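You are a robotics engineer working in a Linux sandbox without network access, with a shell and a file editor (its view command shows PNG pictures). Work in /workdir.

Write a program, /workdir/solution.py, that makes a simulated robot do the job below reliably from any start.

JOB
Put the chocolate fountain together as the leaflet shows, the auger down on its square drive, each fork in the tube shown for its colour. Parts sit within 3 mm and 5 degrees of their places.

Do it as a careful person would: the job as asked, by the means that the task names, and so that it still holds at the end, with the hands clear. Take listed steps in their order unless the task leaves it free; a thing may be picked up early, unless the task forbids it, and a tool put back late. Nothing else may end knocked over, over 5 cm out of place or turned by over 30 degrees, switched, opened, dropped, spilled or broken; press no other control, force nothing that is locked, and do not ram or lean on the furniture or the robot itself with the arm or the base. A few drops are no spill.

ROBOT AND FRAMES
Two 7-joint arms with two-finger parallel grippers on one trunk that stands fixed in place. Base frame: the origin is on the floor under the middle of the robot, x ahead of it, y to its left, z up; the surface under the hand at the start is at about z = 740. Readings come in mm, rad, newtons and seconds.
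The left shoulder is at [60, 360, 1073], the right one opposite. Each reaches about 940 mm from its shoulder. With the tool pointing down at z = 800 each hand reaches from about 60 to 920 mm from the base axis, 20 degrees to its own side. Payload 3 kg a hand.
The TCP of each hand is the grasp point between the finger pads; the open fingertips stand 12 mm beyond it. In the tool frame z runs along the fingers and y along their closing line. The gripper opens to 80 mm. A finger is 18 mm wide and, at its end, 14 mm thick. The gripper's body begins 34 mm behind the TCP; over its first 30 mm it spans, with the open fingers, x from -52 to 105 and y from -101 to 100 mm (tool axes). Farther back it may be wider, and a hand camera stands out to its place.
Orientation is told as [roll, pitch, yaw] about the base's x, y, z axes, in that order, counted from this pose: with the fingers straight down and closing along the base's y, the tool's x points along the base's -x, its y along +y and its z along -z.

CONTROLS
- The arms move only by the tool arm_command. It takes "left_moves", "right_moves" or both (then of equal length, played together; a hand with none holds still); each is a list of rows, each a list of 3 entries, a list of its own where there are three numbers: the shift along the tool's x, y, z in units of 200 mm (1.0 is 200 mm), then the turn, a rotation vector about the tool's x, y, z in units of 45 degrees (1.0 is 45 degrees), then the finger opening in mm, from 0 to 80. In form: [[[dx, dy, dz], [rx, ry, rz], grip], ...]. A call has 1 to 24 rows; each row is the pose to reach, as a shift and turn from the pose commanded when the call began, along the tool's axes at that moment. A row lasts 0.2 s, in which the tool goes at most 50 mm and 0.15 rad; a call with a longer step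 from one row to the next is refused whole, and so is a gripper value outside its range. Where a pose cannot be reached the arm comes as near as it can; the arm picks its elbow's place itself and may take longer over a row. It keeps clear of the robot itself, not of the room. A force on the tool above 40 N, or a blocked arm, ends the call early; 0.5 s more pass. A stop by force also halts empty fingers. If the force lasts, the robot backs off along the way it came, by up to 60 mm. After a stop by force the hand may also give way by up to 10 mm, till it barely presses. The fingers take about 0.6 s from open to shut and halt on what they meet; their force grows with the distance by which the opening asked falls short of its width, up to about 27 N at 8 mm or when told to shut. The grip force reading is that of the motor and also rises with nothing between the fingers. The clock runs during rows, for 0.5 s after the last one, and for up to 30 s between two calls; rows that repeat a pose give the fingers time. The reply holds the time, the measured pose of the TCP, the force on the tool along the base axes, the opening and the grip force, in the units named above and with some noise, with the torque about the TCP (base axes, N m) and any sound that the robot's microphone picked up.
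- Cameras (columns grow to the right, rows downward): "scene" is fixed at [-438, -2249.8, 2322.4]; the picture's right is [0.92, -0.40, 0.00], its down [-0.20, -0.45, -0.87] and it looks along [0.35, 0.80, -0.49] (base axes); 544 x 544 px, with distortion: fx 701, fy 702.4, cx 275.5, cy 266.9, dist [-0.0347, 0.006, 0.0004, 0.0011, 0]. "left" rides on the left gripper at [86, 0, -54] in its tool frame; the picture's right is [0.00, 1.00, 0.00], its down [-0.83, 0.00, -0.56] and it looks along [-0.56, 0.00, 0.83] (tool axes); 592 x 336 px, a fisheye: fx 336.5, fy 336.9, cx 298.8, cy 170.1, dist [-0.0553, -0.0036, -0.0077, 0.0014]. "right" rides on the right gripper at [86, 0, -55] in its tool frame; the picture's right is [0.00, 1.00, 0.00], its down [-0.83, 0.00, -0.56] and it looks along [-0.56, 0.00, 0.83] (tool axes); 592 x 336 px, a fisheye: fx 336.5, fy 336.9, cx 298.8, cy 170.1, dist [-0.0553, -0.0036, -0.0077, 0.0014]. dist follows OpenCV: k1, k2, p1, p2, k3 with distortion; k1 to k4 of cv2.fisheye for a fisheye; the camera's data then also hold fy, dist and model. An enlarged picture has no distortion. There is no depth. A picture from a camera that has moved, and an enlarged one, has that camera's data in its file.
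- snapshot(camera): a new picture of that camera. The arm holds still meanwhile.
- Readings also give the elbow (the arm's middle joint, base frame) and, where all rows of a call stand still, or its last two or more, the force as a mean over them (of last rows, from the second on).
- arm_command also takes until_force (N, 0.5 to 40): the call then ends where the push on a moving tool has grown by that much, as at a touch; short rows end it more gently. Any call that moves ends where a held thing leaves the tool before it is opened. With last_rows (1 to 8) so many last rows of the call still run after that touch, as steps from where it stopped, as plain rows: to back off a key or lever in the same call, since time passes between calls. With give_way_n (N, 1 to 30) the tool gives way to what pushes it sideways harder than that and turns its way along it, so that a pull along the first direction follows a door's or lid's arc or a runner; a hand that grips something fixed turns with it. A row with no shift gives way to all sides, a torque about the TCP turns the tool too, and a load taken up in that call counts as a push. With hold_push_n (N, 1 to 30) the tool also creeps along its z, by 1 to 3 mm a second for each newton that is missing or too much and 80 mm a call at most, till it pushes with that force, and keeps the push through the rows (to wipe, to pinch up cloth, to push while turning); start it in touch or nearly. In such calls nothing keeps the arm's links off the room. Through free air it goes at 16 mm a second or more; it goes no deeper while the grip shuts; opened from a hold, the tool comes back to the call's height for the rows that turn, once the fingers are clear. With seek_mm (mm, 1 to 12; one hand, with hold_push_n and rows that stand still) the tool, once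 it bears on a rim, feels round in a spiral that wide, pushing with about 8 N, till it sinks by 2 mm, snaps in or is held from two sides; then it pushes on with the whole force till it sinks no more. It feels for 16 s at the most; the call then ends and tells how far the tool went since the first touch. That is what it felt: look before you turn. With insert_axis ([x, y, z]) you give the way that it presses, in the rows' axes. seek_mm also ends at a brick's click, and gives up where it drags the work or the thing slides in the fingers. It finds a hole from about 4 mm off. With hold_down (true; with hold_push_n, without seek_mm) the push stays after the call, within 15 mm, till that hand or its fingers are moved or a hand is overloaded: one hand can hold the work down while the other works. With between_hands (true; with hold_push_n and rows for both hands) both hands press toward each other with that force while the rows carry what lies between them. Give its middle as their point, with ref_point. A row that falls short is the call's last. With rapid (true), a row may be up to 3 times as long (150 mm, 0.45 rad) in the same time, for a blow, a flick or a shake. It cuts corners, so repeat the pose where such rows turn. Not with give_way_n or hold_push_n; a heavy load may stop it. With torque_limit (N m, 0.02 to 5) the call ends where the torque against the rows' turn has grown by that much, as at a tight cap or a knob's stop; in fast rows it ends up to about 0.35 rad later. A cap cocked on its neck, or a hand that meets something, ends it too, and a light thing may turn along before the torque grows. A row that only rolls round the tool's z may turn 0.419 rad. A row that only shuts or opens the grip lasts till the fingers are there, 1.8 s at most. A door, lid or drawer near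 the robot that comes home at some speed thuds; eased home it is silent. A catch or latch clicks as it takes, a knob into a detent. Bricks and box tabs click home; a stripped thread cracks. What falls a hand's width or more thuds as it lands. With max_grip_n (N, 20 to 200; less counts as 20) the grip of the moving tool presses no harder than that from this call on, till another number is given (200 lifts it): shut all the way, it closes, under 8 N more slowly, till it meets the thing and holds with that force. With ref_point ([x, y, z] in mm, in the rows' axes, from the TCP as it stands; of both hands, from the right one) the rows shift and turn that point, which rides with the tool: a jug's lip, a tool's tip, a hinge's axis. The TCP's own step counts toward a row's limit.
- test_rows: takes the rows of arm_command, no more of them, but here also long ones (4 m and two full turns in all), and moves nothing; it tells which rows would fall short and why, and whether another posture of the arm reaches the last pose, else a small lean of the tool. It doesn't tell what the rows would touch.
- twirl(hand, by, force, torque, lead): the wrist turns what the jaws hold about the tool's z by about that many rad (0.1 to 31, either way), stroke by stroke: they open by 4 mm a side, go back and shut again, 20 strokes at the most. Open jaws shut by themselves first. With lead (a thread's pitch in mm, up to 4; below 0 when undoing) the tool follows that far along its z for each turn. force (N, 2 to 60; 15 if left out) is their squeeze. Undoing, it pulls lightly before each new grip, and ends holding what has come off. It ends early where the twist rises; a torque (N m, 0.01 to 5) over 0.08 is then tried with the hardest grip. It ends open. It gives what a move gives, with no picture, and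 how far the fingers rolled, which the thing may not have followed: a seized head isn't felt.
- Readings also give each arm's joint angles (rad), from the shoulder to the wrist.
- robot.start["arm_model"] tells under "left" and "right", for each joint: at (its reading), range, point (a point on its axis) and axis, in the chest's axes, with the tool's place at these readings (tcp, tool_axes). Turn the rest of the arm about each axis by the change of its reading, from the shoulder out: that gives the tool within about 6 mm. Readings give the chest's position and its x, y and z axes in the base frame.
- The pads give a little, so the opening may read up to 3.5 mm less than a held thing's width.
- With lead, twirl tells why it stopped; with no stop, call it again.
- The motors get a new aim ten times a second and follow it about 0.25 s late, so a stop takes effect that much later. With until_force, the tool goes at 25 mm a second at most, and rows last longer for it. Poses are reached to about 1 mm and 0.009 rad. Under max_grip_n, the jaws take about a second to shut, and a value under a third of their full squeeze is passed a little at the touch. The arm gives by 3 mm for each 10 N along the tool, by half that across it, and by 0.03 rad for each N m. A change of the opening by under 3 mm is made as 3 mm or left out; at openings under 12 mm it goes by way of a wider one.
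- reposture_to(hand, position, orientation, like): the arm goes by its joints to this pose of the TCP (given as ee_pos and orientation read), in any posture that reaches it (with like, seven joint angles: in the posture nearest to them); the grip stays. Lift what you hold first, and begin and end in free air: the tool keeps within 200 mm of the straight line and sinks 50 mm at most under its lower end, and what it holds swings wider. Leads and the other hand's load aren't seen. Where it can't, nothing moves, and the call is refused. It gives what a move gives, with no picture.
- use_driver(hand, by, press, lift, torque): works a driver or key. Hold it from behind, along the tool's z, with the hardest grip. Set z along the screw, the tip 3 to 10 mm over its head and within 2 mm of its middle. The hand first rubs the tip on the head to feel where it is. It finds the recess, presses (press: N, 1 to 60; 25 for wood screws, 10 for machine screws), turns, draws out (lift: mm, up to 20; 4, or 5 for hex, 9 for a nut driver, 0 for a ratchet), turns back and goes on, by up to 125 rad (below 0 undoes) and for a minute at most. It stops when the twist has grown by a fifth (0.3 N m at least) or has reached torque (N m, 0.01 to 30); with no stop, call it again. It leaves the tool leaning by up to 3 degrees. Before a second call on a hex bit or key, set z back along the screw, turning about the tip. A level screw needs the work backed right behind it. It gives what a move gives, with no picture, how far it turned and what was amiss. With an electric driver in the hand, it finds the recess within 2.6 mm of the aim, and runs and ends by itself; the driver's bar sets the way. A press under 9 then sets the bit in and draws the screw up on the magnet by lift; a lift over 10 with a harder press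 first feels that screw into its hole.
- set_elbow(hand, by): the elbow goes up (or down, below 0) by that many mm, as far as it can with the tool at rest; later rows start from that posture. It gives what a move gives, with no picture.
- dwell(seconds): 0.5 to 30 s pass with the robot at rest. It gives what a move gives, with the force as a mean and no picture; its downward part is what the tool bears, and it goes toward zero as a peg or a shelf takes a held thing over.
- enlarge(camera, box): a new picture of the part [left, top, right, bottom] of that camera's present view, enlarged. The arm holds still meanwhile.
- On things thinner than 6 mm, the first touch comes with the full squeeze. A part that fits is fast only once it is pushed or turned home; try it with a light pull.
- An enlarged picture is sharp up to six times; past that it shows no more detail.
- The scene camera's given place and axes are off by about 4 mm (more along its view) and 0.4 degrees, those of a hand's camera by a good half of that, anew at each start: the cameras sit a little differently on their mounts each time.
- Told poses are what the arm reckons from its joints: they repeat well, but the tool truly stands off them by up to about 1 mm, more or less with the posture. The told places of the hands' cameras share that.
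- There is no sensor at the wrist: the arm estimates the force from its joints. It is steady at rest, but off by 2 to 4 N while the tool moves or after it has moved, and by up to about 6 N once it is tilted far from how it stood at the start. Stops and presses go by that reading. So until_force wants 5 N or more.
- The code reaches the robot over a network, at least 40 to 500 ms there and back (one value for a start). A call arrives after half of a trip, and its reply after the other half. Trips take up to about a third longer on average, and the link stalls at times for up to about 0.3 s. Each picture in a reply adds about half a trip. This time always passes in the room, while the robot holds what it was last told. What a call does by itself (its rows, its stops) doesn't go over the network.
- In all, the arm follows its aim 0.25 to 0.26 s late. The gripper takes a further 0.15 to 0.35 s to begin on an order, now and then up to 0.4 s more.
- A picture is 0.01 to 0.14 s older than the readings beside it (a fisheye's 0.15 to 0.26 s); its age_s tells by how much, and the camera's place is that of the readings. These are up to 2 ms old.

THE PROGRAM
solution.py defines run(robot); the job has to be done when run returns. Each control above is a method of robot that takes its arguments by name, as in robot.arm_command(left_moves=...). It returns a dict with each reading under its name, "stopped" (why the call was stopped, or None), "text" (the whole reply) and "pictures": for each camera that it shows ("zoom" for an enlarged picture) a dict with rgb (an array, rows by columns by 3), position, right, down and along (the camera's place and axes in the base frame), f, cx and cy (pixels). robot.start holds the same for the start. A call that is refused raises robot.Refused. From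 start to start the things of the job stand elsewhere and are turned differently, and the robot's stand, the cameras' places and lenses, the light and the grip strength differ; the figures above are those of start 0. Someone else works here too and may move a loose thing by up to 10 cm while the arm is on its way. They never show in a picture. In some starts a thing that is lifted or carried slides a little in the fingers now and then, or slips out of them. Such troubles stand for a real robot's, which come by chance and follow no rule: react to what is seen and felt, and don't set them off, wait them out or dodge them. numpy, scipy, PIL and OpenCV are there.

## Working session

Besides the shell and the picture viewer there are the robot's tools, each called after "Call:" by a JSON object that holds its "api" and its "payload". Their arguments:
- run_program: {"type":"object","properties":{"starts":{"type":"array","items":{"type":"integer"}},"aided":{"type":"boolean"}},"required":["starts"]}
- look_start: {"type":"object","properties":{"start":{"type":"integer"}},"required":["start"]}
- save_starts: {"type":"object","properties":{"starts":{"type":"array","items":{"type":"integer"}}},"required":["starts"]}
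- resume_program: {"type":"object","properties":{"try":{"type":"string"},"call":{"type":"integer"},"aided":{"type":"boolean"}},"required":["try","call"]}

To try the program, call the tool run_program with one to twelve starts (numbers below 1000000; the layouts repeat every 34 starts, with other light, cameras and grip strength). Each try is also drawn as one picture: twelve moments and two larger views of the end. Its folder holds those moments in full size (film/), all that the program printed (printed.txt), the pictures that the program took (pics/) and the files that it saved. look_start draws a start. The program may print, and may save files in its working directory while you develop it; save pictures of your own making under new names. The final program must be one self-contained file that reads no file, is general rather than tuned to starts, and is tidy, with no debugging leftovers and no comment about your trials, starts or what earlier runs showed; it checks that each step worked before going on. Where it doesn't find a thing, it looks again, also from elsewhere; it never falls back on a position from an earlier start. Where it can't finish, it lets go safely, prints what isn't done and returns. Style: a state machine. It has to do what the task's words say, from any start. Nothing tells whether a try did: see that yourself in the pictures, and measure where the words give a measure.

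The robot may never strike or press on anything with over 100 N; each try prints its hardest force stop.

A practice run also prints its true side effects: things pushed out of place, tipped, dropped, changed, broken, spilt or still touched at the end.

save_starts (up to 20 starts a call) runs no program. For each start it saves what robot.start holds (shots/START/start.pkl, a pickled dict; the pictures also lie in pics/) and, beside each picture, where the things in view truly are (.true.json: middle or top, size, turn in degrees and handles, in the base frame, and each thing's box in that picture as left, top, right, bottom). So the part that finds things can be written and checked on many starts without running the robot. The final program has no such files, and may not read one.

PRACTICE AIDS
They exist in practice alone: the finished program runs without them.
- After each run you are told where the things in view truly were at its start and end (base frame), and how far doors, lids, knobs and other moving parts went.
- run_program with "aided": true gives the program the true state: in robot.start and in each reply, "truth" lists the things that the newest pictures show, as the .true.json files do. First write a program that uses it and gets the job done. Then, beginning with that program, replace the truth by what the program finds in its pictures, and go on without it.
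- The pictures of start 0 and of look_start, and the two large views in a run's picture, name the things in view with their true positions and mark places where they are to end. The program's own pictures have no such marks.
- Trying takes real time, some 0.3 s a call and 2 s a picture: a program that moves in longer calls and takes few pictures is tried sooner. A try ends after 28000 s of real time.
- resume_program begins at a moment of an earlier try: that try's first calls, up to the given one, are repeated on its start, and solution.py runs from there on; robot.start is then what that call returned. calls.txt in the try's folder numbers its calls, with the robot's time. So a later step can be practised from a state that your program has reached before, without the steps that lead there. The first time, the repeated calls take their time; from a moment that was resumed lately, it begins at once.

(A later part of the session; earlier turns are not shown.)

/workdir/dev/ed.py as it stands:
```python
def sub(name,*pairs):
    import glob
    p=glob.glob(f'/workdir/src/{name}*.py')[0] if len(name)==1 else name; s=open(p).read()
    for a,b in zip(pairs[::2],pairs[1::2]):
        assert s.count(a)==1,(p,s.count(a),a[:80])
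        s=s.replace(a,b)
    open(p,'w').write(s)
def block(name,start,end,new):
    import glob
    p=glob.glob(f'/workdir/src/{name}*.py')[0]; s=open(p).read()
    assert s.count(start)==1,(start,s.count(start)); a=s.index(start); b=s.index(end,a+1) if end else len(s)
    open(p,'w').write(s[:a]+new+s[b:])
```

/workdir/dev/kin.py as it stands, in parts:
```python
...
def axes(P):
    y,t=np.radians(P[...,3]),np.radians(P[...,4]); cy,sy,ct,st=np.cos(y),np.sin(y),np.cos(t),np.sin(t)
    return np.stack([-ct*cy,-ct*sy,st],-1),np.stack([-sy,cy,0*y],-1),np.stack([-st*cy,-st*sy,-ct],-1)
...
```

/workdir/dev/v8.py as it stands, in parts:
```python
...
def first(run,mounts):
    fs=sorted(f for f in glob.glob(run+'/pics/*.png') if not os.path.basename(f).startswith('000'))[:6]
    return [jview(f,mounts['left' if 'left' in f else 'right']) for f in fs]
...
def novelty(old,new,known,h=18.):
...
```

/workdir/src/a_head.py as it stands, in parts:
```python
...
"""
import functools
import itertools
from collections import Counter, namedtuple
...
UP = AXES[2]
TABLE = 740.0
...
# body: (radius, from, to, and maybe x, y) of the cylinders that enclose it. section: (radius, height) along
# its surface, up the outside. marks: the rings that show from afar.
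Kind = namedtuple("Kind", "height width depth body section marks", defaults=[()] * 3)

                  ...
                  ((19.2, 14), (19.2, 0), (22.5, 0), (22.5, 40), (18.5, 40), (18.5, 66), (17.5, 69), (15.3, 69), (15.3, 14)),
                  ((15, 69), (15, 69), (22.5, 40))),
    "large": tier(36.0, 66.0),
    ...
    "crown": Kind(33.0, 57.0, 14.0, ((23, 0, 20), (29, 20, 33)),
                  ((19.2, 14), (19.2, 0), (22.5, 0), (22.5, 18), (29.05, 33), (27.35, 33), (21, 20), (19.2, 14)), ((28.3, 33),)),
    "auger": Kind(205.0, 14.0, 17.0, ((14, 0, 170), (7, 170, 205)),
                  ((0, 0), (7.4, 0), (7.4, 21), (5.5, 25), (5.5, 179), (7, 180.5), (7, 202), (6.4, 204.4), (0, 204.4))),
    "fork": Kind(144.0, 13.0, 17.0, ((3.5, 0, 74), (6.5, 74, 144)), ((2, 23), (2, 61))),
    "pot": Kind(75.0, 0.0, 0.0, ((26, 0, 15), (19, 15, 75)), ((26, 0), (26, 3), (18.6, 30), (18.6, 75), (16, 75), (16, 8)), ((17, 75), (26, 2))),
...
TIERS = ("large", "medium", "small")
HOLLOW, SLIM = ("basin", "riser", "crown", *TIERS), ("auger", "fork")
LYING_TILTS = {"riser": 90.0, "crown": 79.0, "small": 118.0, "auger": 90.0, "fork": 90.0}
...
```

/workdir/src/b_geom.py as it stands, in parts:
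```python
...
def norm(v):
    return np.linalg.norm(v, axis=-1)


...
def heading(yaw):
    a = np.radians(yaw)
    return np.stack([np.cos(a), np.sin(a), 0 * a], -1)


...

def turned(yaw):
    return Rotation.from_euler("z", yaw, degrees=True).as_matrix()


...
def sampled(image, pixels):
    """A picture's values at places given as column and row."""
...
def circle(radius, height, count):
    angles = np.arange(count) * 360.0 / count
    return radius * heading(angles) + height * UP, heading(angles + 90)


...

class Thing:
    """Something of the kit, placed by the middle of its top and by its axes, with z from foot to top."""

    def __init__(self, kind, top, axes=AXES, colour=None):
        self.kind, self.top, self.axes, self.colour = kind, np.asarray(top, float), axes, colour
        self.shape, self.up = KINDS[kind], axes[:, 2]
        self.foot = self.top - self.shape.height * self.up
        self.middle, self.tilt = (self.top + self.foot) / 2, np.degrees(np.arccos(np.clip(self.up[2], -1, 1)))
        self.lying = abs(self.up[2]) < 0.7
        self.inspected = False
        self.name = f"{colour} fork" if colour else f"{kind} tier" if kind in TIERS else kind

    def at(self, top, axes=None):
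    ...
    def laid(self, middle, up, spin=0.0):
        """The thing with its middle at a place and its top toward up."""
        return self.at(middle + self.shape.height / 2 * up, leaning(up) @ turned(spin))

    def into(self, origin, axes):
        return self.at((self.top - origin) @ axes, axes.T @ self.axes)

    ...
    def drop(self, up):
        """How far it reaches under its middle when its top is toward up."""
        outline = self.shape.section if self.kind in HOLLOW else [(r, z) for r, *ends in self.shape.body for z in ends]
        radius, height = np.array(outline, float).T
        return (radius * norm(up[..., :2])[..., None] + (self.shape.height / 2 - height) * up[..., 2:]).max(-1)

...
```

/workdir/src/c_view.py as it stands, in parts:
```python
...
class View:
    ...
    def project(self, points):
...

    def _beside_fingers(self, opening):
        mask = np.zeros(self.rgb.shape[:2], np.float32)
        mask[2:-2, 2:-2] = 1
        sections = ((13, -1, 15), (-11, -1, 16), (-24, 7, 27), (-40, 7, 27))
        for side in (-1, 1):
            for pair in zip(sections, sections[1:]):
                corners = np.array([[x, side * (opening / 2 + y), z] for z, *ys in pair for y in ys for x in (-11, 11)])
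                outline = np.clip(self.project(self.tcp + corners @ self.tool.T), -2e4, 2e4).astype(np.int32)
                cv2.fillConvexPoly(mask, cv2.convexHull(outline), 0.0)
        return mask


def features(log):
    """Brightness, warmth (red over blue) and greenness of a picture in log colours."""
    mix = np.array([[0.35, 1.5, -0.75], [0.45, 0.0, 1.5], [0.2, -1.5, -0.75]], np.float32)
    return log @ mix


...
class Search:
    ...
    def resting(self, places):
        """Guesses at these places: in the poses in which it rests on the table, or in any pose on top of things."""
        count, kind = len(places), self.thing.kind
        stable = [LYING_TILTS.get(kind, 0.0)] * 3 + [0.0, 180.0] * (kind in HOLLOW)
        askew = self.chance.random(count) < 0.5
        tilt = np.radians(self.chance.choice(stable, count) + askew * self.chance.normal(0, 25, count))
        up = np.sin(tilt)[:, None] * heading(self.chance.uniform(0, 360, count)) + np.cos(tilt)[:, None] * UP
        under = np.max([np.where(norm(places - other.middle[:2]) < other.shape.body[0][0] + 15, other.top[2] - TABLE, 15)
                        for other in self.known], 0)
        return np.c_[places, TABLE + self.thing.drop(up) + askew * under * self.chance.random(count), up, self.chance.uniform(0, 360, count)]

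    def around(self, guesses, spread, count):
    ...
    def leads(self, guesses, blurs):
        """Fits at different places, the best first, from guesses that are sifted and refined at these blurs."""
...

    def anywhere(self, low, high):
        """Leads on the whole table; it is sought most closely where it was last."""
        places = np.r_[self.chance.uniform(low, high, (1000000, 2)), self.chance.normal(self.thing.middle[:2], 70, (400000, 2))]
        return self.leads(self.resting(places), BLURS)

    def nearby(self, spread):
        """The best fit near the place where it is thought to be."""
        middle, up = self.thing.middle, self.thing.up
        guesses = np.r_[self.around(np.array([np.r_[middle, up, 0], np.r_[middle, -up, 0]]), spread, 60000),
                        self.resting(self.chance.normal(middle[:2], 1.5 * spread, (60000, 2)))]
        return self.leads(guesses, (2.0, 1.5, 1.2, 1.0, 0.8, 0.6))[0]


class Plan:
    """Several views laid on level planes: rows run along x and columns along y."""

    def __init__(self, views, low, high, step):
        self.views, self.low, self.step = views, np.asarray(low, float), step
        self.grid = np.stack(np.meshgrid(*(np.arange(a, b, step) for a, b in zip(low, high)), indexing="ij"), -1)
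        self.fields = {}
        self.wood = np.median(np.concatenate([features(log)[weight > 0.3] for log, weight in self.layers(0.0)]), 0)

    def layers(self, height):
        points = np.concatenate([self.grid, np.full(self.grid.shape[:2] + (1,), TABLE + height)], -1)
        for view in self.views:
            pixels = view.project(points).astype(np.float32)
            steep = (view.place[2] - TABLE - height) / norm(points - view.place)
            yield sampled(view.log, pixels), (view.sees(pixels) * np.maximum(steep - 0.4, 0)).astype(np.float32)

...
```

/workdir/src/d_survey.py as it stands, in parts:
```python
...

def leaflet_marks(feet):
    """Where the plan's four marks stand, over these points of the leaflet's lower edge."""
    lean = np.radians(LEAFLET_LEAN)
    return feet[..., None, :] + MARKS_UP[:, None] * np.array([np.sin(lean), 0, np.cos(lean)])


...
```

```bash
cd /workdir; for f in build.sh wrap.py common.py ed.py v8.py x4.py v1.py sum.py t2.py; do echo "### $f"; cat dev/$f; done; ls runs
```

```text
### build.sh
#!/bin/bash
cd /workdir
if [ "$1" = final ]; then cat src/*.py > solution.py; else cat src/*.py dev/wrap.py $1 > solution.py; fi
python -m py_compile solution.py && python -m pyflakes solution.py 2>/dev/null | head; wc -l solution.py
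### wrap.py


# ======================= DEV WRAPPER =======================
import pickle, time as _time, sys as _sys, traceback
np.set_printoptions(suppress=True, precision=1, linewidth=200)
_N={'fountain base':'base','fountain basin':'basin','riser tube':'riser','large tier':'large','medium tier':'medium','small tier':'small','fountain crown':'crown','auger':'auger','narrow pot':'pot','dipping fork':'fork'}
class _D: calls=0; truth=[]; recs=[]; job=None; state=''; pend=[]; t0=_time.process_time()
class _Proxy:
    def __init__(s,r): s._r=r; s.start=r.start; s.Refused=r.Refused
    def __getattr__(s,n):
        f=getattr(s._r,n)
        def g(**k):
            _flush(); r=f(**k); _D.calls+=1
            if n in('snapshot','enlarge'):
                _D.truth=r.get('truth',[])
                for p in r['pictures'].values(): p['n']=_D.calls; p['truth']=_D.truth
            elif r.get('stopped') and ('until_force' not in k or 'left the' in r['stopped']): print('   STOP',_D.calls,r['stopped'][:70],[r[h+'_ee_pos'] for h in HANDS if h+'_moves' in k])
            snd=[l for l in r.get('text','').split('\n') if 'sound' in l.lower() or 'thud' in l.lower() or 'heard' in l.lower()]
            if snd: print('   SOUND',_D.calls,snd)
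            return r
        return g
def _true_top(th,T):
    k={'spigot':None,'tube':None,'knob':'auger','handle':'fork'}.get(th.kind,th.kind); out=[]
    for t in T:
        kk=_N.get(t['name']); c=np.array(t['centre'],float)
        if kk=='base':
            ax=c-32*heading(t['yaw']); ax[2]=840
            if k=='base': out.append((ax,t))
            if th.kind=='tube': out+=[(ax+turned(t['yaw'])@np.r_[p,-6],t) for p in TUBE_PLACES]
        elif kk==k or (th.kind=='spigot' and kk in('basin','riser')):
            H=KINDS[kk].height if kk else 0
            if kk: out.append((c+(10*UP if kk=='basin' else H/2*th.up),t))
    return min(out,key=lambda o:norm(o[0]-th.top),default=(None,None))
_fit=fit
def fit(view,thing,*a,**k):
    f=_fit(view,thing,*a,**k); _D.pend.append((view,thing,f,_D.state)); return f
def _flush():
    P,_D.pend=_D.pend,[]
    for kind in dict.fromkeys('tier' if p[1].kind in TIERS else p[1].kind for p in P):
        Q=[p for p in P if ('tier' if p[1].kind in TIERS else p[1].kind)==kind]
        view,th,f,st=max(Q,key=lambda p:p[2].score); tt,t=_true_top(f.thing,view.picture.get('truth',[]))
        s=f"   fit#{view.picture['n']} {f.thing.name} {f.score:.2f} d{f.thing.top-th.top} up{np.degrees(f.thing.up[:2]) if not f.thing.lying else round(bearing(f.thing.up),1)}"
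        if len(Q)>1: s+=' 2nd %.2f'%sorted(p[2].score for p in Q)[-2]
        if tt is not None: s+=f" ERR{f.thing.top-tt} tilt{t['tilt']}"+(f" dyaw{wrap(bearing(f.thing.axes[:,0])-t['yaw']):.1f}" if kind in('base','auger') else '')
        print(s)
        _D.recs.append(dict(n=view.picture['n'],state=st,pic={k:v for k,v in view.picture.items() if k!='rgb'},tcp=view.tcp,tool=view.tool,place=view.place,cam=view.axes,opening=getattr(view,'opening',80),
            guess=(th.kind,th.top,th.axes),found=(f.thing.kind,f.thing.top,f.thing.axes),score=f.score))
_view=Rig._view
def _v(self,hand,picture):
    v=_view(self,hand,picture); v.opening=self.opening(hand); picture['hand']=hand; picture['mount']=self.mount[hand]; return v
Rig._view=_v
def _swivel(rig,h):
    tcp,R=rig.frame(h); W=arm_state(h,rig.pose(h))[0]; w=W[0,:3]*8/9+W[1,:3]/9; line=unit(w-shoulder(h)); ab=unit(UP-line*line[2]); e=np.array(rig.reply[h+'_elbow'])-shoulder(h)
    return np.degrees(np.arctan2(dot(e,np.cross(line,ab)),dot(e,ab)))
def _wrap_state(name):
    f=getattr(Job,name)
    def g(self):
        _flush(); _D.state=name; e=self.errand
        if name!='choose': print(f"[{_D.calls} t{self.rig.reply['time']:.0f}] {name}"+(f" {e.purpose} {e.thing.name} {e.hand} {e.score:.0f} pick{e.pick} drop{e.drop}" if name=='take' else ''))
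        try: return f(self)
        finally:
            _flush()
            if name=='survey': print('   ',self.scene.base and (self.scene.base.top[:2],round(bearing(self.scene.base.axes[:,0]))),' '.join(f'{t.colour or t.kind}{t.top[:2].round().astype(int)}' for t in self.scene.loose))
            if name=='calibrate': print('   mounts',{h:np.round(m,2).tolist() for h,m in self.rig.mount.items()},self.scene.base.top,bearing(self.scene.base.axes[:,0]),'left',self.scene.room.left,'far',self.scene.room.far)
    g.__name__=name; setattr(Job,name,g)
import inspect as _i
for _n,_f in list(vars(Job).items()):
    if callable(_f) and _f.__code__.co_argcount==1 and _n not in('run','progress') and not _n.startswith('_'): _wrap_state(_n)
_ld=Job.let_down
def _let(self,hand,target,yaw,height,force=8.0):
    h=_ld(self,hand,target,yaw,height,force); print(f"   down#{_D.calls} high {h:.1f} foot-off {(self.rig.held(hand).foot-self.errand.target.foot)[:2]} yaw {yaw:.0f} F{self.rig.reply[hand+'_contact_force']}"); return h
Job.let_down=_let
_go=Rig.go
def _g(self,hand,goal,pace=40.0):
    _go(self,hand,goal,pace); e=effort(goal-self.pose(hand)); sw=_swivel(self,hand)
    if e>6 or abs(sw)>20: print(f"   go#{_D.calls} {hand} {goal} off {e:.1f} swivel {sw:.0f} slack {arm_state(hand,goal)[1]:.0f} q{np.round(self.reply[hand+'_joint angles'],2).tolist()}")
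Rig.go=_g
def run(robot):
    out=_sys.stdout; _sys.stdout=open('log.txt','w',buffering=1)
    try:
        _D.job=Job(_Proxy(robot)); _D.job.MOST_TROUBLES=globals().get('_MOST',Job.MOST_TROUBLES); _D.job.run()
    except Exception: traceback.print_exc(file=_sys.stdout)
    finally:
        _flush(); pickle.dump(_D.recs,open('recs.pkl','wb')); j=_D.job
        _sys.stdout.close(); _sys.stdout=out
        print('END progress',j.progress(),'troubles',dict(j.troubles),'calls',_D.calls,'cpu',round(_time.process_time()-_D.t0),'t',j.rig.reply['time'])
### common.py
import sys,pickle,glob,time,os; sys.path.insert(0,'/workdir/dev')
from mont import mont
import numpy as np,cv2
def src(names=None):
    return ''.join(open(f).read() for f in sorted(glob.glob('/workdir/src/*.py')) if names is None or os.path.basename(f)[0] in names)
NAMES={'fountain base':'base','fountain basin':'basin','riser tube':'riser','large tier':'large','medium tier':'medium','small tier':'small','fountain crown':'crown','auger':'auger','narrow pot':'pot','dipping fork':'fork','fork rest':'rest','leaflet':'leaflet'}
def truth(T):
    out={}
    for t in T:
        k=NAMES.get(t['name'])
        if k is None: continue
        c=np.array(t['centre'],float)
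        if k=='base': c[:2]-=32*np.array([np.cos(np.radians(t['yaw'])),np.sin(np.radians(t['yaw']))])
        out.setdefault(k,[]).append(np.r_[c,t['yaw']])
    return out
def overlay(view,wire,origin,axes,flip=True,im=None,col=(0,0,255)):
    im=np.ascontiguousarray(view.rgb[...,::-1]).copy() if im is None else im
    for p in view.project(origin+wire[0]@axes.T):
        if np.abs(p).max()<5000: cv2.circle(im,(int(p[0]*8),int(p[1]*8)),9,col,-1,cv2.LINE_AA,3)
    return np.ascontiguousarray(im[::-1,::-1]) if flip else im
def load_view(View,f,opening=80):
    r=pickle.load(open(f,'rb')); c=list(r['pictures'].values())[0]
    A=np.array([c[k] for k in('right','down','along')]).T
    M=np.array([[0,1,0],[-0.827,0,-0.5623],[-0.5623,0,0.827]]).T
    R=A@M.T; tcp=np.array(c['position'])-R@[86,0,-54.5]
    return View(c,tcp,R,opening,np.zeros(6))
def recs(run,G):
    run=glob.glob(f'/workdir/runs/{run}*')[0] if not os.path.exists(run) else run
    R=pickle.load(open(run+'/recs.pkl','rb'))
    for r in R: r['run']=run
    return R
def view_of(r,G,mount=None):
    f=pic_file(r['run'],r['n'])
    p=dict(r['pic'],rgb=cv2.imread(f)[...,::-1].copy())
    return G['View'](p,r['tcp'],r['tool'],r['opening'],p['mount'] if mount is None else mount)
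def draw(v,th,col=(0,0,255),im=None):
    im=np.ascontiguousarray(v.rgb[...,::-1]).copy() if im is None else im
    for p in v.project(th.wire(v.place)[0]):
        if np.abs(p).max()<5000: cv2.circle(im,(int(p[0]*8),int(p[1]*8)),8,col,-1,cv2.LINE_AA,3)
    return im
_PM={}
def pic_file(run,n):
    if run not in _PM:
        ns=[int(l.split()[0]) for l in open(run+'/calls.txt') if 'enlarge' in l or 'snapshot' in l]
        fs=sorted((f for f in glob.glob(run+'/pics/*.png') if not os.path.basename(f).startswith('000')),key=lambda f:int(os.path.basename(f).split('_')[0]))
        _PM[run]=dict(zip(ns,fs))
    return _PM[run][n]
### ed.py
def sub(name,*pairs):
    import glob
    p=glob.glob(f'/workdir/src/{name}*.py')[0] if len(name)==1 else name; s=open(p).read()
    for a,b in zip(pairs[::2],pairs[1::2]):
        assert s.count(a)==1,(p,s.count(a),a[:80])
        s=s.replace(a,b)
    open(p,'w').write(s)
def block(name,start,end,new):
    import glob
    p=glob.glob(f'/workdir/src/{name}*.py')[0]; s=open(p).read()
    assert s.count(start)==1,(start,s.count(start)); a=s.index(start); b=s.index(end,a+1) if end else len(s)
    open(p,'w').write(s[:a]+new+s[b:])
### v8.py
from v1 import *
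import json
exec(src('abcd'))
np.set_printoptions(suppress=True,precision=1,linewidth=200)
def jview(f,mount):
    c=json.load(open(f[:-4]+'.json')); c['rgb']=cv2.imread(f)[...,::-1].copy()
    A=np.array([c[k] for k in('right','down','along')]).T; M=np.array([[0,1,0],[-0.827,0,-0.5623],[-0.5623,0,0.827]]).T
    R=A@M.T; return View(c,np.array(c['position'])-R@[86,0,-54.5],R,80,mount)
def first(run,mounts):
    fs=sorted(f for f in glob.glob(run+'/pics/*.png') if not os.path.basename(f).startswith('000'))[:6]
    return [jview(f,mounts['left' if 'left' in f else 'right']) for f in fs]
def covered(view,things):
    mask=np.zeros_like(view.open)
    for th in things:
        for radius,low,high,*aside in th.shape.body:
            P=np.concatenate([circle(radius+4,z,20)[0] for z in(low-2,high+2)])+np.r_[aside or(0,0),0]
            cv2.fillConvexPoly(mask,cv2.convexHull(np.clip(view.project(th.foot+P@th.axes.T),-2e4,2e4).astype(np.int32)),1.0)
    return mask
def novelty(old,new,known,h=18.):
    po,pn=Plan(old,(290,-500),(1060,700),3.),Plan(new,(290,-500),(1060,700),3.)
    pts=np.concatenate([pn.grid,np.full(pn.grid.shape[:2]+(1,),TABLE+h)],-1); tot=wt=0; parts=[]
    for v,(lo,wo),(ln,wn) in zip(new,po.layers(h),pn.layers(h)):
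        fo,fn=features(lo),features(ln); w=np.minimum(wo,wn)*(1-sampled(covered(v,known),v.project(pts)))
        d=fn-fo; d-=np.median(d[w>0.2],0); wood=np.median(fn[w>0.2],0); e=fn-wood
        differs=norm(d*[0.5,1,1.5])/0.25; non=np.hypot(np.minimum(e[...,1],0),1.5*e[...,2])/0.35
        n=np.clip(np.minimum(differs,non)*1.5-0.5,0,1); tot=tot+w*n; wt=wt+w; parts.append((np.clip(differs*1.5-.5,0,1)*w,np.clip(non*1.5-.5,0,1)*w))
    return tot/(wt+0.08),sum(p[0] for p in parts)/(wt+.08),sum(p[1] for p in parts)/(wt+.08)
if __name__=='__main__':
    V=vload(sys.argv[1]); S=[r for r in V if r['tag'].startswith('survey')]; mounts={r['pic']['hand']:r['pic']['mount'] for r in S}; old=first(S[0]['run'],mounts); ims=[]
    for i in (0,6,len(S)-6):
        G=S[i:i+6]; new=[view_of(r,globals()) for r in G]; known=[Thing(*k) for k in G[0]['known']]
        ims+=[(x[::-1,::-1,None]*[255,255,255]).astype(np.uint8) for x in novelty(old,new,known)]
    mont(ims,3,'v/a.png',1.3)
### x4.py
_MOST=30
_V=[]; _rng=np.random.default_rng(int(_time.time()))
def _keep(tag,v): _V.append(dict(tag=tag,n=v.picture['n'],pic={k:x for k,x in v.picture.items() if k!='rgb'},tcp=v.tcp,tool=v.tool,opening=v.opening,known=[(t.kind,t.top,t.axes,t.colour) for t in _D.job.scene.things()])); pickle.dump(_V,open('views.pkl','wb'))
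_todo=['riser','crown','large','fork','small','medium','auger','riser','fork','basin']
def choose(self):
    sc=self.scene
    while _todo:
        k=_todo.pop(0); th=next((t for t in sc.loose if t.kind==k),None)
        if th is None: continue
        o=[]
        for h in HANDS:
            p,op,r=picks(sc.space(),h,th,GIVER_STYLES); s,w=np.unravel_index(r.argmax(),r.shape); o.append(Errand(r.max(),'aside',th,h,p[s,w],op[w],th,p[s,w]))
        self.errand=best(o)
        if self.errand.score>5: return self.take
def put_aside(self):
    rig,e=self.rig,self.errand; h=e.hand; o=OTHER[h]; s=SIDE[h]; k=e.thing.kind; p0=rig.pose(h)
    if SHOW and k!='fork':
        rel=e.pick[4]
        self.travel(h,np.array([500,40*s,1230,90*s,rel]))
        th=rig.held(h); P=look_poses((th.top+th.foot)/2,-55,330); P=P[np.abs(P[:,3]-90*s).argmin()]
        self.travel(o,P,80,alone=False)
        for extra in (0,55):
            rig.go(h,np.array([500,40*s,1230-extra*0.3,90*s,rel+extra])); th=rig.held(h)
            v=rig.look(o,th.balls()[:,:3],25); v.picture['held']=(th.kind,th.top,th.axes); _keep('show '+k,v)
        self.travel(o,PARKED[o],alone=False)
    f=_rng.uniform(0,0.6); xy=p0[:2]+f*(sc_base(self)-p0[:2]); 
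    goal=np.r_[xy,TABLE+_rng.uniform(130,300)+(170 if k=='auger' else 0),wrap(p0[3]),e.pick[4]+_rng.uniform(-1,1)*TWIST]
    self.travel(h,drawn_in(h,goal)); at=rig.held(h); rig.load[h]=None; rig.fingers(h,80); rig.robot.dwell(seconds=2)
    print('DROP',k,at.top,at.up)
    for hand in HANDS:
        for pose in SURVEY_POSES[hand]:
            self.travel(hand,self.lookout(hand,pose)); v=rig.look(hand); v.picture['drop']=(at.kind,at.top,at.axes,at.colour); _keep('survey '+k,v)
    T={(t['name'],tuple(t['centre'])):t for r in _V[-6:] for t in r['pic']['truth'] if _N.get(t['name'])==k}
    c=[t for t in T.values() if all(norm((x.top+x.foot)/2-t['centre'])>14 for x in self.scene.loose if x.kind==k) and all(norm(np.array(t['centre'])-y)>5 for y in _seen)]
    for t in c[:1]:
        print('LANDED',t); _seen.append(np.array(t['centre'])); pt=np.array(t['centre'],float)
        for hand in HANDS:
            P=np.concatenate([look_poses(pt,p,300) for p in (20,0)]); P=P[rate(self.scene.space(),hand,P,80.0,0.0)>10]
            for pose in P[[len(P)//4,3*len(P)//4]] if len(P)>8 else []:
                self.travel(hand,pose); _keep('close '+k,rig.look(hand,pt[None],70+KINDS[k].height/2))
            if len(P)>8: break
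    return self.choose
_seen=[]
def sc_base(j): return j.scene.base.top[:2]
def recover(self):
    for h in HANDS: self.rig.load[h]=None; self.rig.fingers(h,80); self.rig.go(h,backed(self.rig.pose(h),30),20.)
    return self.choose if self.calibrated else self.survey
Job.choose=choose; Job.put_aside=put_aside; Job.recover=recover
for _n in('choose','put_aside','recover'): _wrap_state(_n)
SHOW=True; TWIST=10
### v1.py
from common import *
exec(src('abc'))
def vload(run):
    run=glob.glob(f'/workdir/runs/{run}*')[0]; V=pickle.load(open(run+'/views.pkl','rb'))
    for r in V: r['run']=run
    return V
if __name__=='__main__':
    V=[r for r in vload(sys.argv[1]) if r['tag'].startswith(sys.argv[2])]
    mont([cv2.imread(pic_file(r['run'],r['n']))[::-1,::-1].copy() for r in V],int(sys.argv[3]),'v/a.png',float(sys.argv[4]),[f"{r['n']} {r['tag']}" for r in V])
### sum.py
import sys,glob,re
# prints only the noteworthy lines of the logs of a run
for d in sorted(glob.glob(f'/workdir/runs/{sys.argv[1]}*'),key=lambda d:int(d.split('start')[-1])):
    print('==',d.split('/')[-1]); last=None; shown=None; nd=0
    for l in open(d+'/log.txt'):
        l=l.rstrip(); show=False
        if l.startswith('['):
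            if ' take ' in l: last=l
            show=' aside ' in l or 'give_up' in l or 'finish' in l; nd=0; state=l.split()[2]
            if show: shown=last
        elif 'fit#' in l:
            sc=float(re.search(r' (-?[01]\.\d\d) d',l).group(1)); m=re.search(r'ERR\[(.*?)\]',l); e=max(abs(float(x)) for x in m.group(1).split()) if m else 0
            d_=max(abs(float(x)) for x in re.search(r' d\[(.*?)\]',l).group(1).split())
            show=(sc<0.48 or e>2.6 or (d_>3 and state in('seat','plant','check_seated','put_aside','hand_over')) or d_>12) and state!='calibrate'
            l=l+' '+state
        elif 'down#' in l: nd+=1; show=nd>1 or abs(float(l.split()[2]))>2.5
        elif 'go#' in l: show=float(l.split('off')[1].split()[0])>5 or abs(float(l.split('swivel')[1].split()[0]))>35
        else: show=not l.startswith(('forks,','   mounts','    (array'))
        if show:
            if last is not shown: print(re.sub(r' +',' ',last)[:130]); shown=last
            print(re.sub(r'(?<=\S) +',' ',l)[:int(sys.argv[2]) if len(sys.argv)>2 else 150])
### t2.py
from common import *
from lay import things
exec(src('abcdef'))
SH={9:(0,100),14:(0,50),22:(-50,50),26:(0,50),30:(0,50)}
class FakePlan(Plan):
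    def __init__(s,low,high,step):
        s.low,s.step=np.array(low,float),step; s.grid=np.stack(np.meshgrid(*(np.arange(a,b,step) for a,b in zip(low,high)),indexing='ij'),-1)
def scene_of(s):
    TT=things(s); T=truth(TT); sh=np.array(SH.get(s,(0,0)))
    for t in TT:
        if t['name'] in('door slab','side wall','gable wall'): sh=np.array(t['centre'][:2])-[{'d':581,'s':623,'g':707}[t['name'][0]],-495]
    if abs(sh[0])>60: sh[0]=0
    R=Room.__new__(Room); R.plan=FakePlan((190,-580),(1160,800),4.); x,y=np.moveaxis(R.plan.grid,-1,0)
    R.leaflet=np.array([875+sh[0],30+sh[1]]); R.far=R.leaflet[0]+193; R.left=585+sh[1]
    R.strange=spread((abs(x-670-sh[0])<90)&(y<-430+sh[1]),4.); R.inland=spread((x<325)|(y>575+sh[1])|(x>R.far),4.)
    S=Scene(); S.room=R; b=T['base'][0]; S.base=Thing('base',np.r_[b[:2],840],turned(b[3])); S.pot=Thing('pot',np.r_[T['auger'][0][:2],815])
    S.loose=[Thing(k,np.r_[t[:2],740+KINDS[k].height+8*(k=='auger')]) for k in('basin','riser','large','medium','small','crown','auger') for t in T[k]]
    S.order=('blue','green','yellow','red'); S.rest=T['rest'][0][:2] if 'rest' in T else np.array([0,0.])
    for f,c in zip(T.get('fork',[]),np.random.default_rng(s).permutation(list(COLOURS))): S.loose.append(lying_fork(str(c),f[:3]-37*heading(f[3]+90),f[3]+90,20))
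    return S
def fmt(e): return f"{(e.thing.colour or e.thing.kind)[:3]}{'*' if e.purpose=='aside' else ''}{e.hand[0].upper()}{e.pick[4]:.0f}:{e.score:.0f}"
if __name__=='__main__':
  for s in map(int,sys.argv[1:]):
    S=scene_of(s); moved=Counter(); line=f'{s:2d} n{[len(plan_sights(S,h)) for h in HANDS]}'; t0=time.time()
    while S.built<9:
        e=next_part(S,moved)
        if e.purpose=='aside' or e.score<12: line+=' '+fmt(e)
        if e.purpose=='aside': moved[e.thing.kind]+=1; S.replace(e.thing,e.target)
        else: S.replace(e.thing,None); S.built+=1
    line+=f' ({time.time()-t0:.0f}s) |'; t0=time.time()
    while S.loose:
        e=next_fork(S,moved); line+=' '+fmt(e); k=wrap(e.pick[3]-bearing(e.thing.up),180)
        if abs(k)>1: line+=f'k{k:.0f}'
        if e.purpose=='aside': moved[e.thing.colour]+=1; S.replace(e.thing,e.target)
        else:
            S.replace(e.thing,None); load=squared(e.thing,e.pick).into(e.pick[:3],tool_axes(e.pick))
            try: g,t=plan_meeting(S,e.hand,load,e.drop[4])
            except Trouble: line+='!MEET'
            a=wrap(e.drop[3]-bearing(S.base.axes[:,0])-180)
            if e.drop[4] or abs(a)>1: line+=f'/t{e.drop[4]:.0f},{a:.0f}'
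            S.planted.append(e.thing.colour)
    print(line,f'({time.time()-t0:.0f}s)',flush=True)
002_start1
004_start0
005_start0
006_start11
007_start11
008_start27
008_start7
009_start15
009_start19
009_start2
009_start22
009_start25
009_start30
009_start7
009_start8
010_start0
011_start0
012_start0
013_start0
014_start0
015_start0
016_start0
017_start0
018_start0
018_start10
018_start18
018_start29
019_start0
020_start0
021_start0
021_start10
022_start10
022_start18
022_start2
022_start29
023_start10
```

View /workdir/start0/pics/000_scene.png

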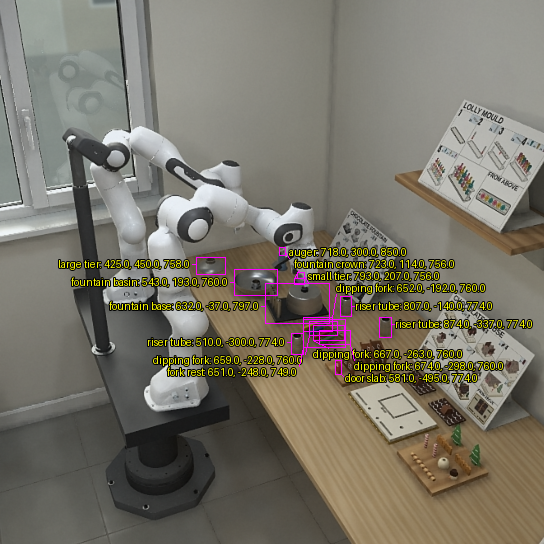

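```bash
cd /workdir; ls runs/022_start10 | head -20; ls -la --time-style=full-iso runs/022_start*/log.txt runs/022_start*/calls.txt runs/023_start10/log.txt; cat dev/lay.py | head -30; python dev/sum.py 022 | cut -c1-170 | head -90
```

```text
calls.txt
film
film.png
log.txt
pics
printed.txt
recs.pkl
solution.py
-rw-r--r-- 1 agent agent 16856 1970-01-01 00:00:00.000000000 +0000 runs/022_start10/calls.txt
-rw-r--r-- 1 agent agent 11700 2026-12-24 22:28:57.213542582 +0000 runs/022_start10/log.txt
-rw-r--r-- 1 agent agent  8810 1970-01-01 00:00:00.000000000 +0000 runs/022_start18/calls.txt
-rw-r--r-- 1 agent agent  6596 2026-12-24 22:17:20.173513182 +0000 runs/022_start18/log.txt
-rw-r--r-- 1 agent agent  8306 1970-01-01 00:00:00.000000000 +0000 runs/022_start2/calls.txt
-rw-r--r-- 1 agent agent  6127 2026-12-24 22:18:04.841515066 +0000 runs/022_start2/log.txt
-rw-r--r-- 1 agent agent  6581 1970-01-01 00:00:00.000000000 +0000 runs/022_start29/calls.txt
-rw-r--r-- 1 agent agent  5100 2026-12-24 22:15:13.880944431 +0000 runs/022_start29/log.txt
-rw-r--r-- 1 agent agent  8242 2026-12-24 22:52:09.114270388 +0000 runs/023_start10/log.txt
import json, pickle, numpy as np
def things(s):
    out={}
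    for c in ('scene','left','right'):
        for t in json.load(open(f'shots/{s}/pics/000_{c}.true.json'))['things']:
            out[(t['name'],tuple(t['centre']))]=t
    return list(out.values())
if __name__=='__main__':
  names=set()
  for s in range(34):
    T=things(s)
    st=pickle.load(open(f'shots/{s}/start.pkl','rb'))
    line=f'{s:2d} '
    for n in ['fountain base','fountain basin','large tier','medium tier','small tier','fountain crown','auger','fork rest','riser tube']:
        for t in T:
            if t['name']==n:
                line+=f"{n.replace('fountain ','')[:4]}:{t['centre'][0]:.0f},{t['centre'][1]:.0f}"+(f"/{t['yaw']:.0f}" if n in('fountain base','fork rest') else '')+' '
    line+=f"z{[t['foot_top_z'][0] for t in T if t['name']=='fountain base']}"
    print(line)
    names|={(t['name'],tuple(t['size'])) for t in T}
  print(sorted(names))
== 022_start2
[70 t137] take aside crown left 19 pick[ 804.5 -36.5 773.6 -210. 24. ] drop[310. 240. 773.6 -22.5 24. ]
[317 t570] take seat small tier left 16 pick[768.5 86.5 776.1 60. 17. ] drop[ 591.2 41.5 1012.1 -30. 17. ]
choose: there is no way to take the next thing
choose: there is no way to take the next thing
[373 t664] give_up
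not done: auger, crown, red fork, yellow fork, green fork, blue fork
== 022_start10
[69 t130] take aside crown left 20 pick[ 764. -80. 773.1 -210. 17. ] drop[ 310. -140. 773.1 -60. 17. ]
[107 t206] take seat basin right 22 pick[483.5 235. 769. 52.5 0. ] drop[581.4 -6.9 854. 37.5 0. ]
   fit#123 basin 0.65 d[ 0.7 0. -6.7] up[0.2 0.1] 2nd 0.51 ERR[ 1.3 -2.1 -0.4] tilt0 seat
[177 t313] take seat large tier left 21 pick[506. 452.5 777. 15. 0. ] drop[582.6 -8.7 898. -37.5 0. ]
   STOP 193 stopped in row 4 (left hand): the held thing left the tool; the comman [[446.6, 356.7, 1052.2]]
   SOUND 193 ['heard: thud']
seat: the large tier has slipped out of the fingers
[426 t719] take seat auger left 19 pick[731. 313. 950.4 -7.5 -20. ] drop[ 582. -7. 1041.4 -37.5 -20. ]
   down#450 high 13.4 foot-off [ 1.2 -1.4] yaw -38 F[-1.3, 0.8, 1.7]
   down#453 high 12.7 foot-off [ 0.6 -1.7] yaw -56 F[-1.8, -0.2, -0.5]
   down#459 high 10.0 foot-off [-0.7 -1.6] yaw -61 F[-0.5, -0.1, -2.2]
   down#464 high 12.6 foot-off [ 2.1 -2.2] yaw -51 F[0.5, -0.5, 0.9]
   down#467 high 1.3 foot-off [ 1.5 -2.1] yaw -66 F[0.5, -0.3, 2.5]
[516 t856] take hand over blue fork right 23 pick[ 653.9 -206.6 766.2 166.8 0. ] drop[468.8 -85.8 899. 10. 0. ]
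   fit#541 blue fork 0.73 d[ 1.3 -2. -4.7] up[ 0.2 -0.5] ERR[ 0.4 -1.4 -3.7] tilt0 hand_over
[567 t944] take hand over red fork right 23 pick[ 645.5 -241.8 766.2 166.9 0. ] drop[449.1 26.4 899. 10. 0. ]
   fit#593 red fork 0.73 d[ 0.8 -2.6 -4.8] up[ 0.1 -0.4] ERR[ 0.8 -1.9 -4.3] tilt0 hand_over
   fit#605 red fork 0.83 d[-1.8 -0.4 3.5] up[-0.6 -0.3] ERR[0.9 0.6 0.1] tilt1 plant
[618 t1037] take hand over green fork right 22 pick[ 637.5 -277. 766.5 166.9 0. ] drop[462.2 -48.4 899. 10. 0. ]
   fit#644 green fork 0.74 d[-0.1 0.2 -3.7] up[-0.5 0.6] ERR[ 0.5 -0.8 -2.2] tilt1 hand_over
[671 t1131] take hand over yellow fork right 18 pick[ 669.7 -173. 768.3 160.5 -15. ] drop[455.7 -11. 899. 10. 0. ]
   fit#698 yellow fork 0.74 d[-0.1 2.7 -4.3] up[-1.4 3.6] ERR[ 0.8 -1.4 -3.2] tilt4 hand_over
[730 t1236] finish
the fountain is assembled
== 022_start18
[74 t123] take aside crown left 18 pick[774.5 40. 772.1 -22.5 -8. ] drop[ 310. -140. 772.1 -7.5 -8. ]
[351 t521] take seat auger left 16 pick[761. 275.5 950.9 15. -30. ] drop[ 548.1 -7.6 1041.9 -22.5 -30. ]
   fit#356 pot 0.38 d[16. 10.1 0. ] up[0. 0.] ERR[14. 6.6 0.5] tilt0 take
take: the pot is not where it was
[391 t579] take seat auger left 16 pick[764. 277. 950.9 15. -30. ] drop[ 546.5 -9.5 1041.9 -22.5 -30. ]
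   fit#396 pot 0.36 d[12.8 8.7 -0. ] up[0. 0.] ERR[13.8 6.7 0.5] tilt0 take
take: the pot is not where it was
[396 t586] give_up
not done: auger, crown, red fork, yellow fork, green fork, blue fork
== 022_start29
[74 t149] take seat basin left 22 pick[558.5 266.5 769. -7.5 0. ] drop[493.1 22.9 854. -37.5 0. ]
   fit#94 basin 0.55 d[-1.3 1.2 -4.6] up[-1.9 -0.1] ERR[-0.4 -0.1 2.9] tilt0 seat
   down#101 high 8.8 foot-off [-0.1 1.6] yaw -38 F[-1.8, 3.6, -2.8]
   fit#104 basin 0.64 d[ 0.7 -0.5 -4.8] up[-0. 0.2] ERR[ 0.4 -0.4 1. ] tilt1 seat
   down#110 high 1.1 foot-off [0. 0.6] yaw -38 F[0.5, -0.9, -2.7]
[280 t488] take seat riser right 16 pick[ 873.5 -230. 800.9 15. -15. ] drop[ 494.2 23. 1013.9 45. -15. ]
   STOP 295 stopped in row 4 (right hand): the held thing left the tool; the comma [[872.4, -230.1, 875.1]]
seat: the right arm was stopped: stopped in row 4 (right hand): the held thing left the tool; the commanded pose is now the measured one
recover: the riser has slipped out of the fingers
[296 t515] give_up
not done: riser, small, auger, crown, red fork, yellow fork, green fork, blue fork
```

```bash
cd /workdir/dev; ls ../runs/*/views.pkl; cat > e9.py <<'EOF'
from ed import *
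sub('a','''# its surface, up the outside. marks: the rings that show from afar.
Kind = namedtuple("Kind", "height width depth body section marks", defaults=[()] * 3)''',
'''# its surface, up the outside. marks: the rings that show from afar. holds: (depth, width) of other places to grip.
Kind = namedtuple("Kind", "height width depth body section marks holds", defaults=[()] * 4)''',
'((15, 69), (15, 69), (22.5, 40))),','((15, 69), (15, 69), (22.5, 40)), ((55, 45), (42, 45), (14, 36.4))),',
'(21, 20), (19.2, 14)), ((28.3, 33),)),','(21, 20), (19.2, 14)),\n                  ((28.3, 33),), ((33, 45),)),',
'(6.4, 204.4), (0, 204.4))),','(6.4, 204.4), (0, 204.4)),\n                  holds=((194, 14.8), (12, 14))),',
'((2, 23), (2, 61))),','((2, 23), (2, 61)),\n                 holds=((50, 13), (58, 13), (30, 13), (9, 13))),',
'import functools\n','import contextlib\nimport functools\n')
sub('b','''    def into(self, origin, axes):''','''    def stood(self, place, up):
        """The thing on the table at a place, with its top toward up."""
        return self.laid(np.r_[place[:2], TABLE + self.drop(up)], up)

    def resting_tilts(self):
        return [0.0, 180.0] * (self.kind in HOLLOW) + ([LYING_TILTS[self.kind]] if self.kind in LYING_TILTS else [])

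    def resting_tilt(self):
        return min(self.resting_tilts(), key=lambda tilt: abs(tilt - self.tilt))

    def into(self, origin, axes):''',
'''def turned(yaw):''','''def tilted(tilt, yaw):
    """The direction that leans from the vertical toward a heading."""
    tilt = np.radians(tilt)[..., None]
    return np.sin(tilt) * heading(yaw) + np.cos(tilt) * UP


def turned(yaw):''',
'''        self.name = f"{colour} fork" if colour else f"{kind} tier" if kind in TIERS else kind
''','''        self.name = name_of(kind, colour)
''',
'''class Thing:
''','''def name_of(kind, colour=None):
    return f"{colour} fork" if colour else f"{kind} tier" if kind in TIERS else kind


class Thing:
''')
sub('c','''        count, kind = len(places), self.thing.kind
        stable = [LYING_TILTS.get(kind, 0.0)] * 3 + [0.0, 180.0] * (kind in HOLLOW)
        askew = self.chance.random(count) < 0.5
        tilt = np.radians(self.chance.choice(stable, count) + askew * self.chance.normal(0, 25, count))
        up = np.sin(tilt)[:, None] * heading(self.chance.uniform(0, 360, count)) + np.cos(tilt)[:, None] * UP
''','''        count, stable = len(places), self.thing.resting_tilts() + [LYING_TILTS.get(self.thing.kind, 0.0)] * 2
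        askew = self.chance.random(count) < 0.5
        up = tilted(self.chance.choice(stable, count) + askew * self.chance.normal(0, 25, count), self.chance.uniform(0, 360, count))
''')
block('c','    def anywhere(self','class Plan:','''    def nearby(self, spread):
        """Fits near the place where it is thought to be, the best first."""
        middle, up = self.thing.middle, self.thing.up
        guesses = np.r_[self.around(np.array([np.r_[middle, up, 0], np.r_[middle, -up, 0]]), 8.0, 40000),
                        self.resting(self.chance.normal(middle[:2], spread, (160000, 2)))]
        return self.leads(guesses, (2.5, 2.0, 1.5, 1.2, 1.0, 0.8, 0.6))


''')
sub('c','''    def _beside_fingers(self, opening):''','''    def covered_by(self, things):
        """The pixels that these things take up."""
        mask = np.zeros_like(self.open)
        for thing in things:
            for radius, low, high, *aside in thing.shape.body:
                rims = np.concatenate([circle(radius + 4, z, 20)[0] for z in (low - 2, high + 2)]) + np.r_[aside or (0, 0), 0]
                self._fill(mask, thing.foot + rims @ thing.axes.T, 1.0)
        return mask

    def _fill(self, mask, points, value):
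        cv2.fillConvexPoly(mask, cv2.convexHull(np.clip(self.project(points), -2e4, 2e4).astype(np.int32)), value)

    def _beside_fingers(self, opening):''',
'''                outline = np.clip(self.project(self.tcp + corners @ self.tool.T), -2e4, 2e4).astype(np.int32)
                cv2.fillConvexPoly(mask, cv2.convexHull(outline), 0.0)
''','''                self._fill(mask, self.tcp + corners @ self.tool.T, 0.0)
''')
sub('d','''def leaflet_marks(feet):''','''def novelty(before, plan, known, height=18.0):
    """For each place, how plainly something that is neither wood nor known has turned up there since the plan before."""
    points, hits, seen = np.insert(plan.grid, 2, TABLE + height, -1), 0, 0
    for view, (old, old_weight), (new, new_weight) in zip(plan.views, before.layers(height), plan.layers(height)):
        weight = np.minimum(old_weight, new_weight) * (1 - sampled(view.covered_by(known), view.project(points)))
        if (weight > 0.2).any():
            change, strange = (image - np.median(image[weight > 0.2], 0) for image in (features(new - old), features(new)))
            size = np.minimum(norm(change * [0.5, 1, 1.5]) / 0.25, np.hypot(np.minimum(strange[..., 1], 0), 1.5 * strange[..., 2]) / 0.35)
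            hits, seen = hits + weight * np.clip(1.5 * size - 0.5, 0, 1), seen + weight
    return hits / (seen + 0.08)


def blobs(plan, image):
    """The middles of the bright patches of a plan, the largest first."""
    image = cv2.GaussianBlur(image.astype(np.float32), (0, 0), 5 / plan.step)
    count, labels = cv2.connectedComponents((image > 0.3).astype(np.uint8))
    patches = sorted((labels == label for label in range(1, count)), key=lambda patch: -image[patch].sum())
    return [plan.grid[patch].mean(0) for patch in patches]


def leaflet_marks(feet):''')
EOF
python e9.py; cat v5.py
```

```text
../runs/023_start10/views.pkl
from v1 import *
exec(src('abc'))
np.set_printoptions(suppress=True,precision=1,linewidth=200)
BLURS=eval(os.environ.get('B','(2.5,2.0,1.5,1.2,1.0)'))
V=vload(sys.argv[1]); S=[r for r in V if r['tag'].startswith('survey')]
def rep(f,T):
    t=min((t for t in T if NAMES.get(t['name'])==f.thing.kind),key=lambda t:norm(f.thing.middle-t['centre']),default=None)
    return f"{f.score:.2f} {f.thing.middle.round()} t{f.thing.tilt:.0f}"+(f" [err {f.thing.middle-t['centre']} t{t['tilt']}]" if t and norm(f.thing.middle-t['centre'])<25 else '')
def distinct(L):
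    o=[]
    for f in L:
        if all(norm(f.thing.middle-g.thing.middle)>30 for g in o): o.append(f)
    return o
if __name__=='__main__':
  for i in range(0,len(S),6):
    G=S[i:i+6]; views=[view_of(r,globals()) for r in G]; T=[t for r in G for t in r['pic']['truth']]; known=[Thing(*k) for k in G[0]['known']]
    extra=[Thing(k,np.array(p,float)) for k,p in (('crown',(500,0,900)),('riser',(650,-100,900)),('auger',(650,100,900)))] if i==len(S)-6 else []
    for th in [Thing(*G[0]['pic']['drop'])]+extra:
        t0=time.time(); L=distinct(Search(views,th,known).anywhere((290,-500),(1060,700)))
        print(G[0]['n'],th.name,f'{time.time()-t0:.0f}s',' | '.join(rep(f,T) for f in L[:4]),flush=True)
        C=[r for r in V if r['tag'].startswith('close') and 0<r['n']-G[-1]['n']<50 and r['tag'].endswith(th.kind)]
        if C and th not in extra:
            t0=time.time(); cv=[view_of(r,globals()) for r in C]
            for l in L[:2]: print('    close',rep(Search(cv,l.thing,known).nearby(8),T),f'{time.time()-t0:.0f}s')
```

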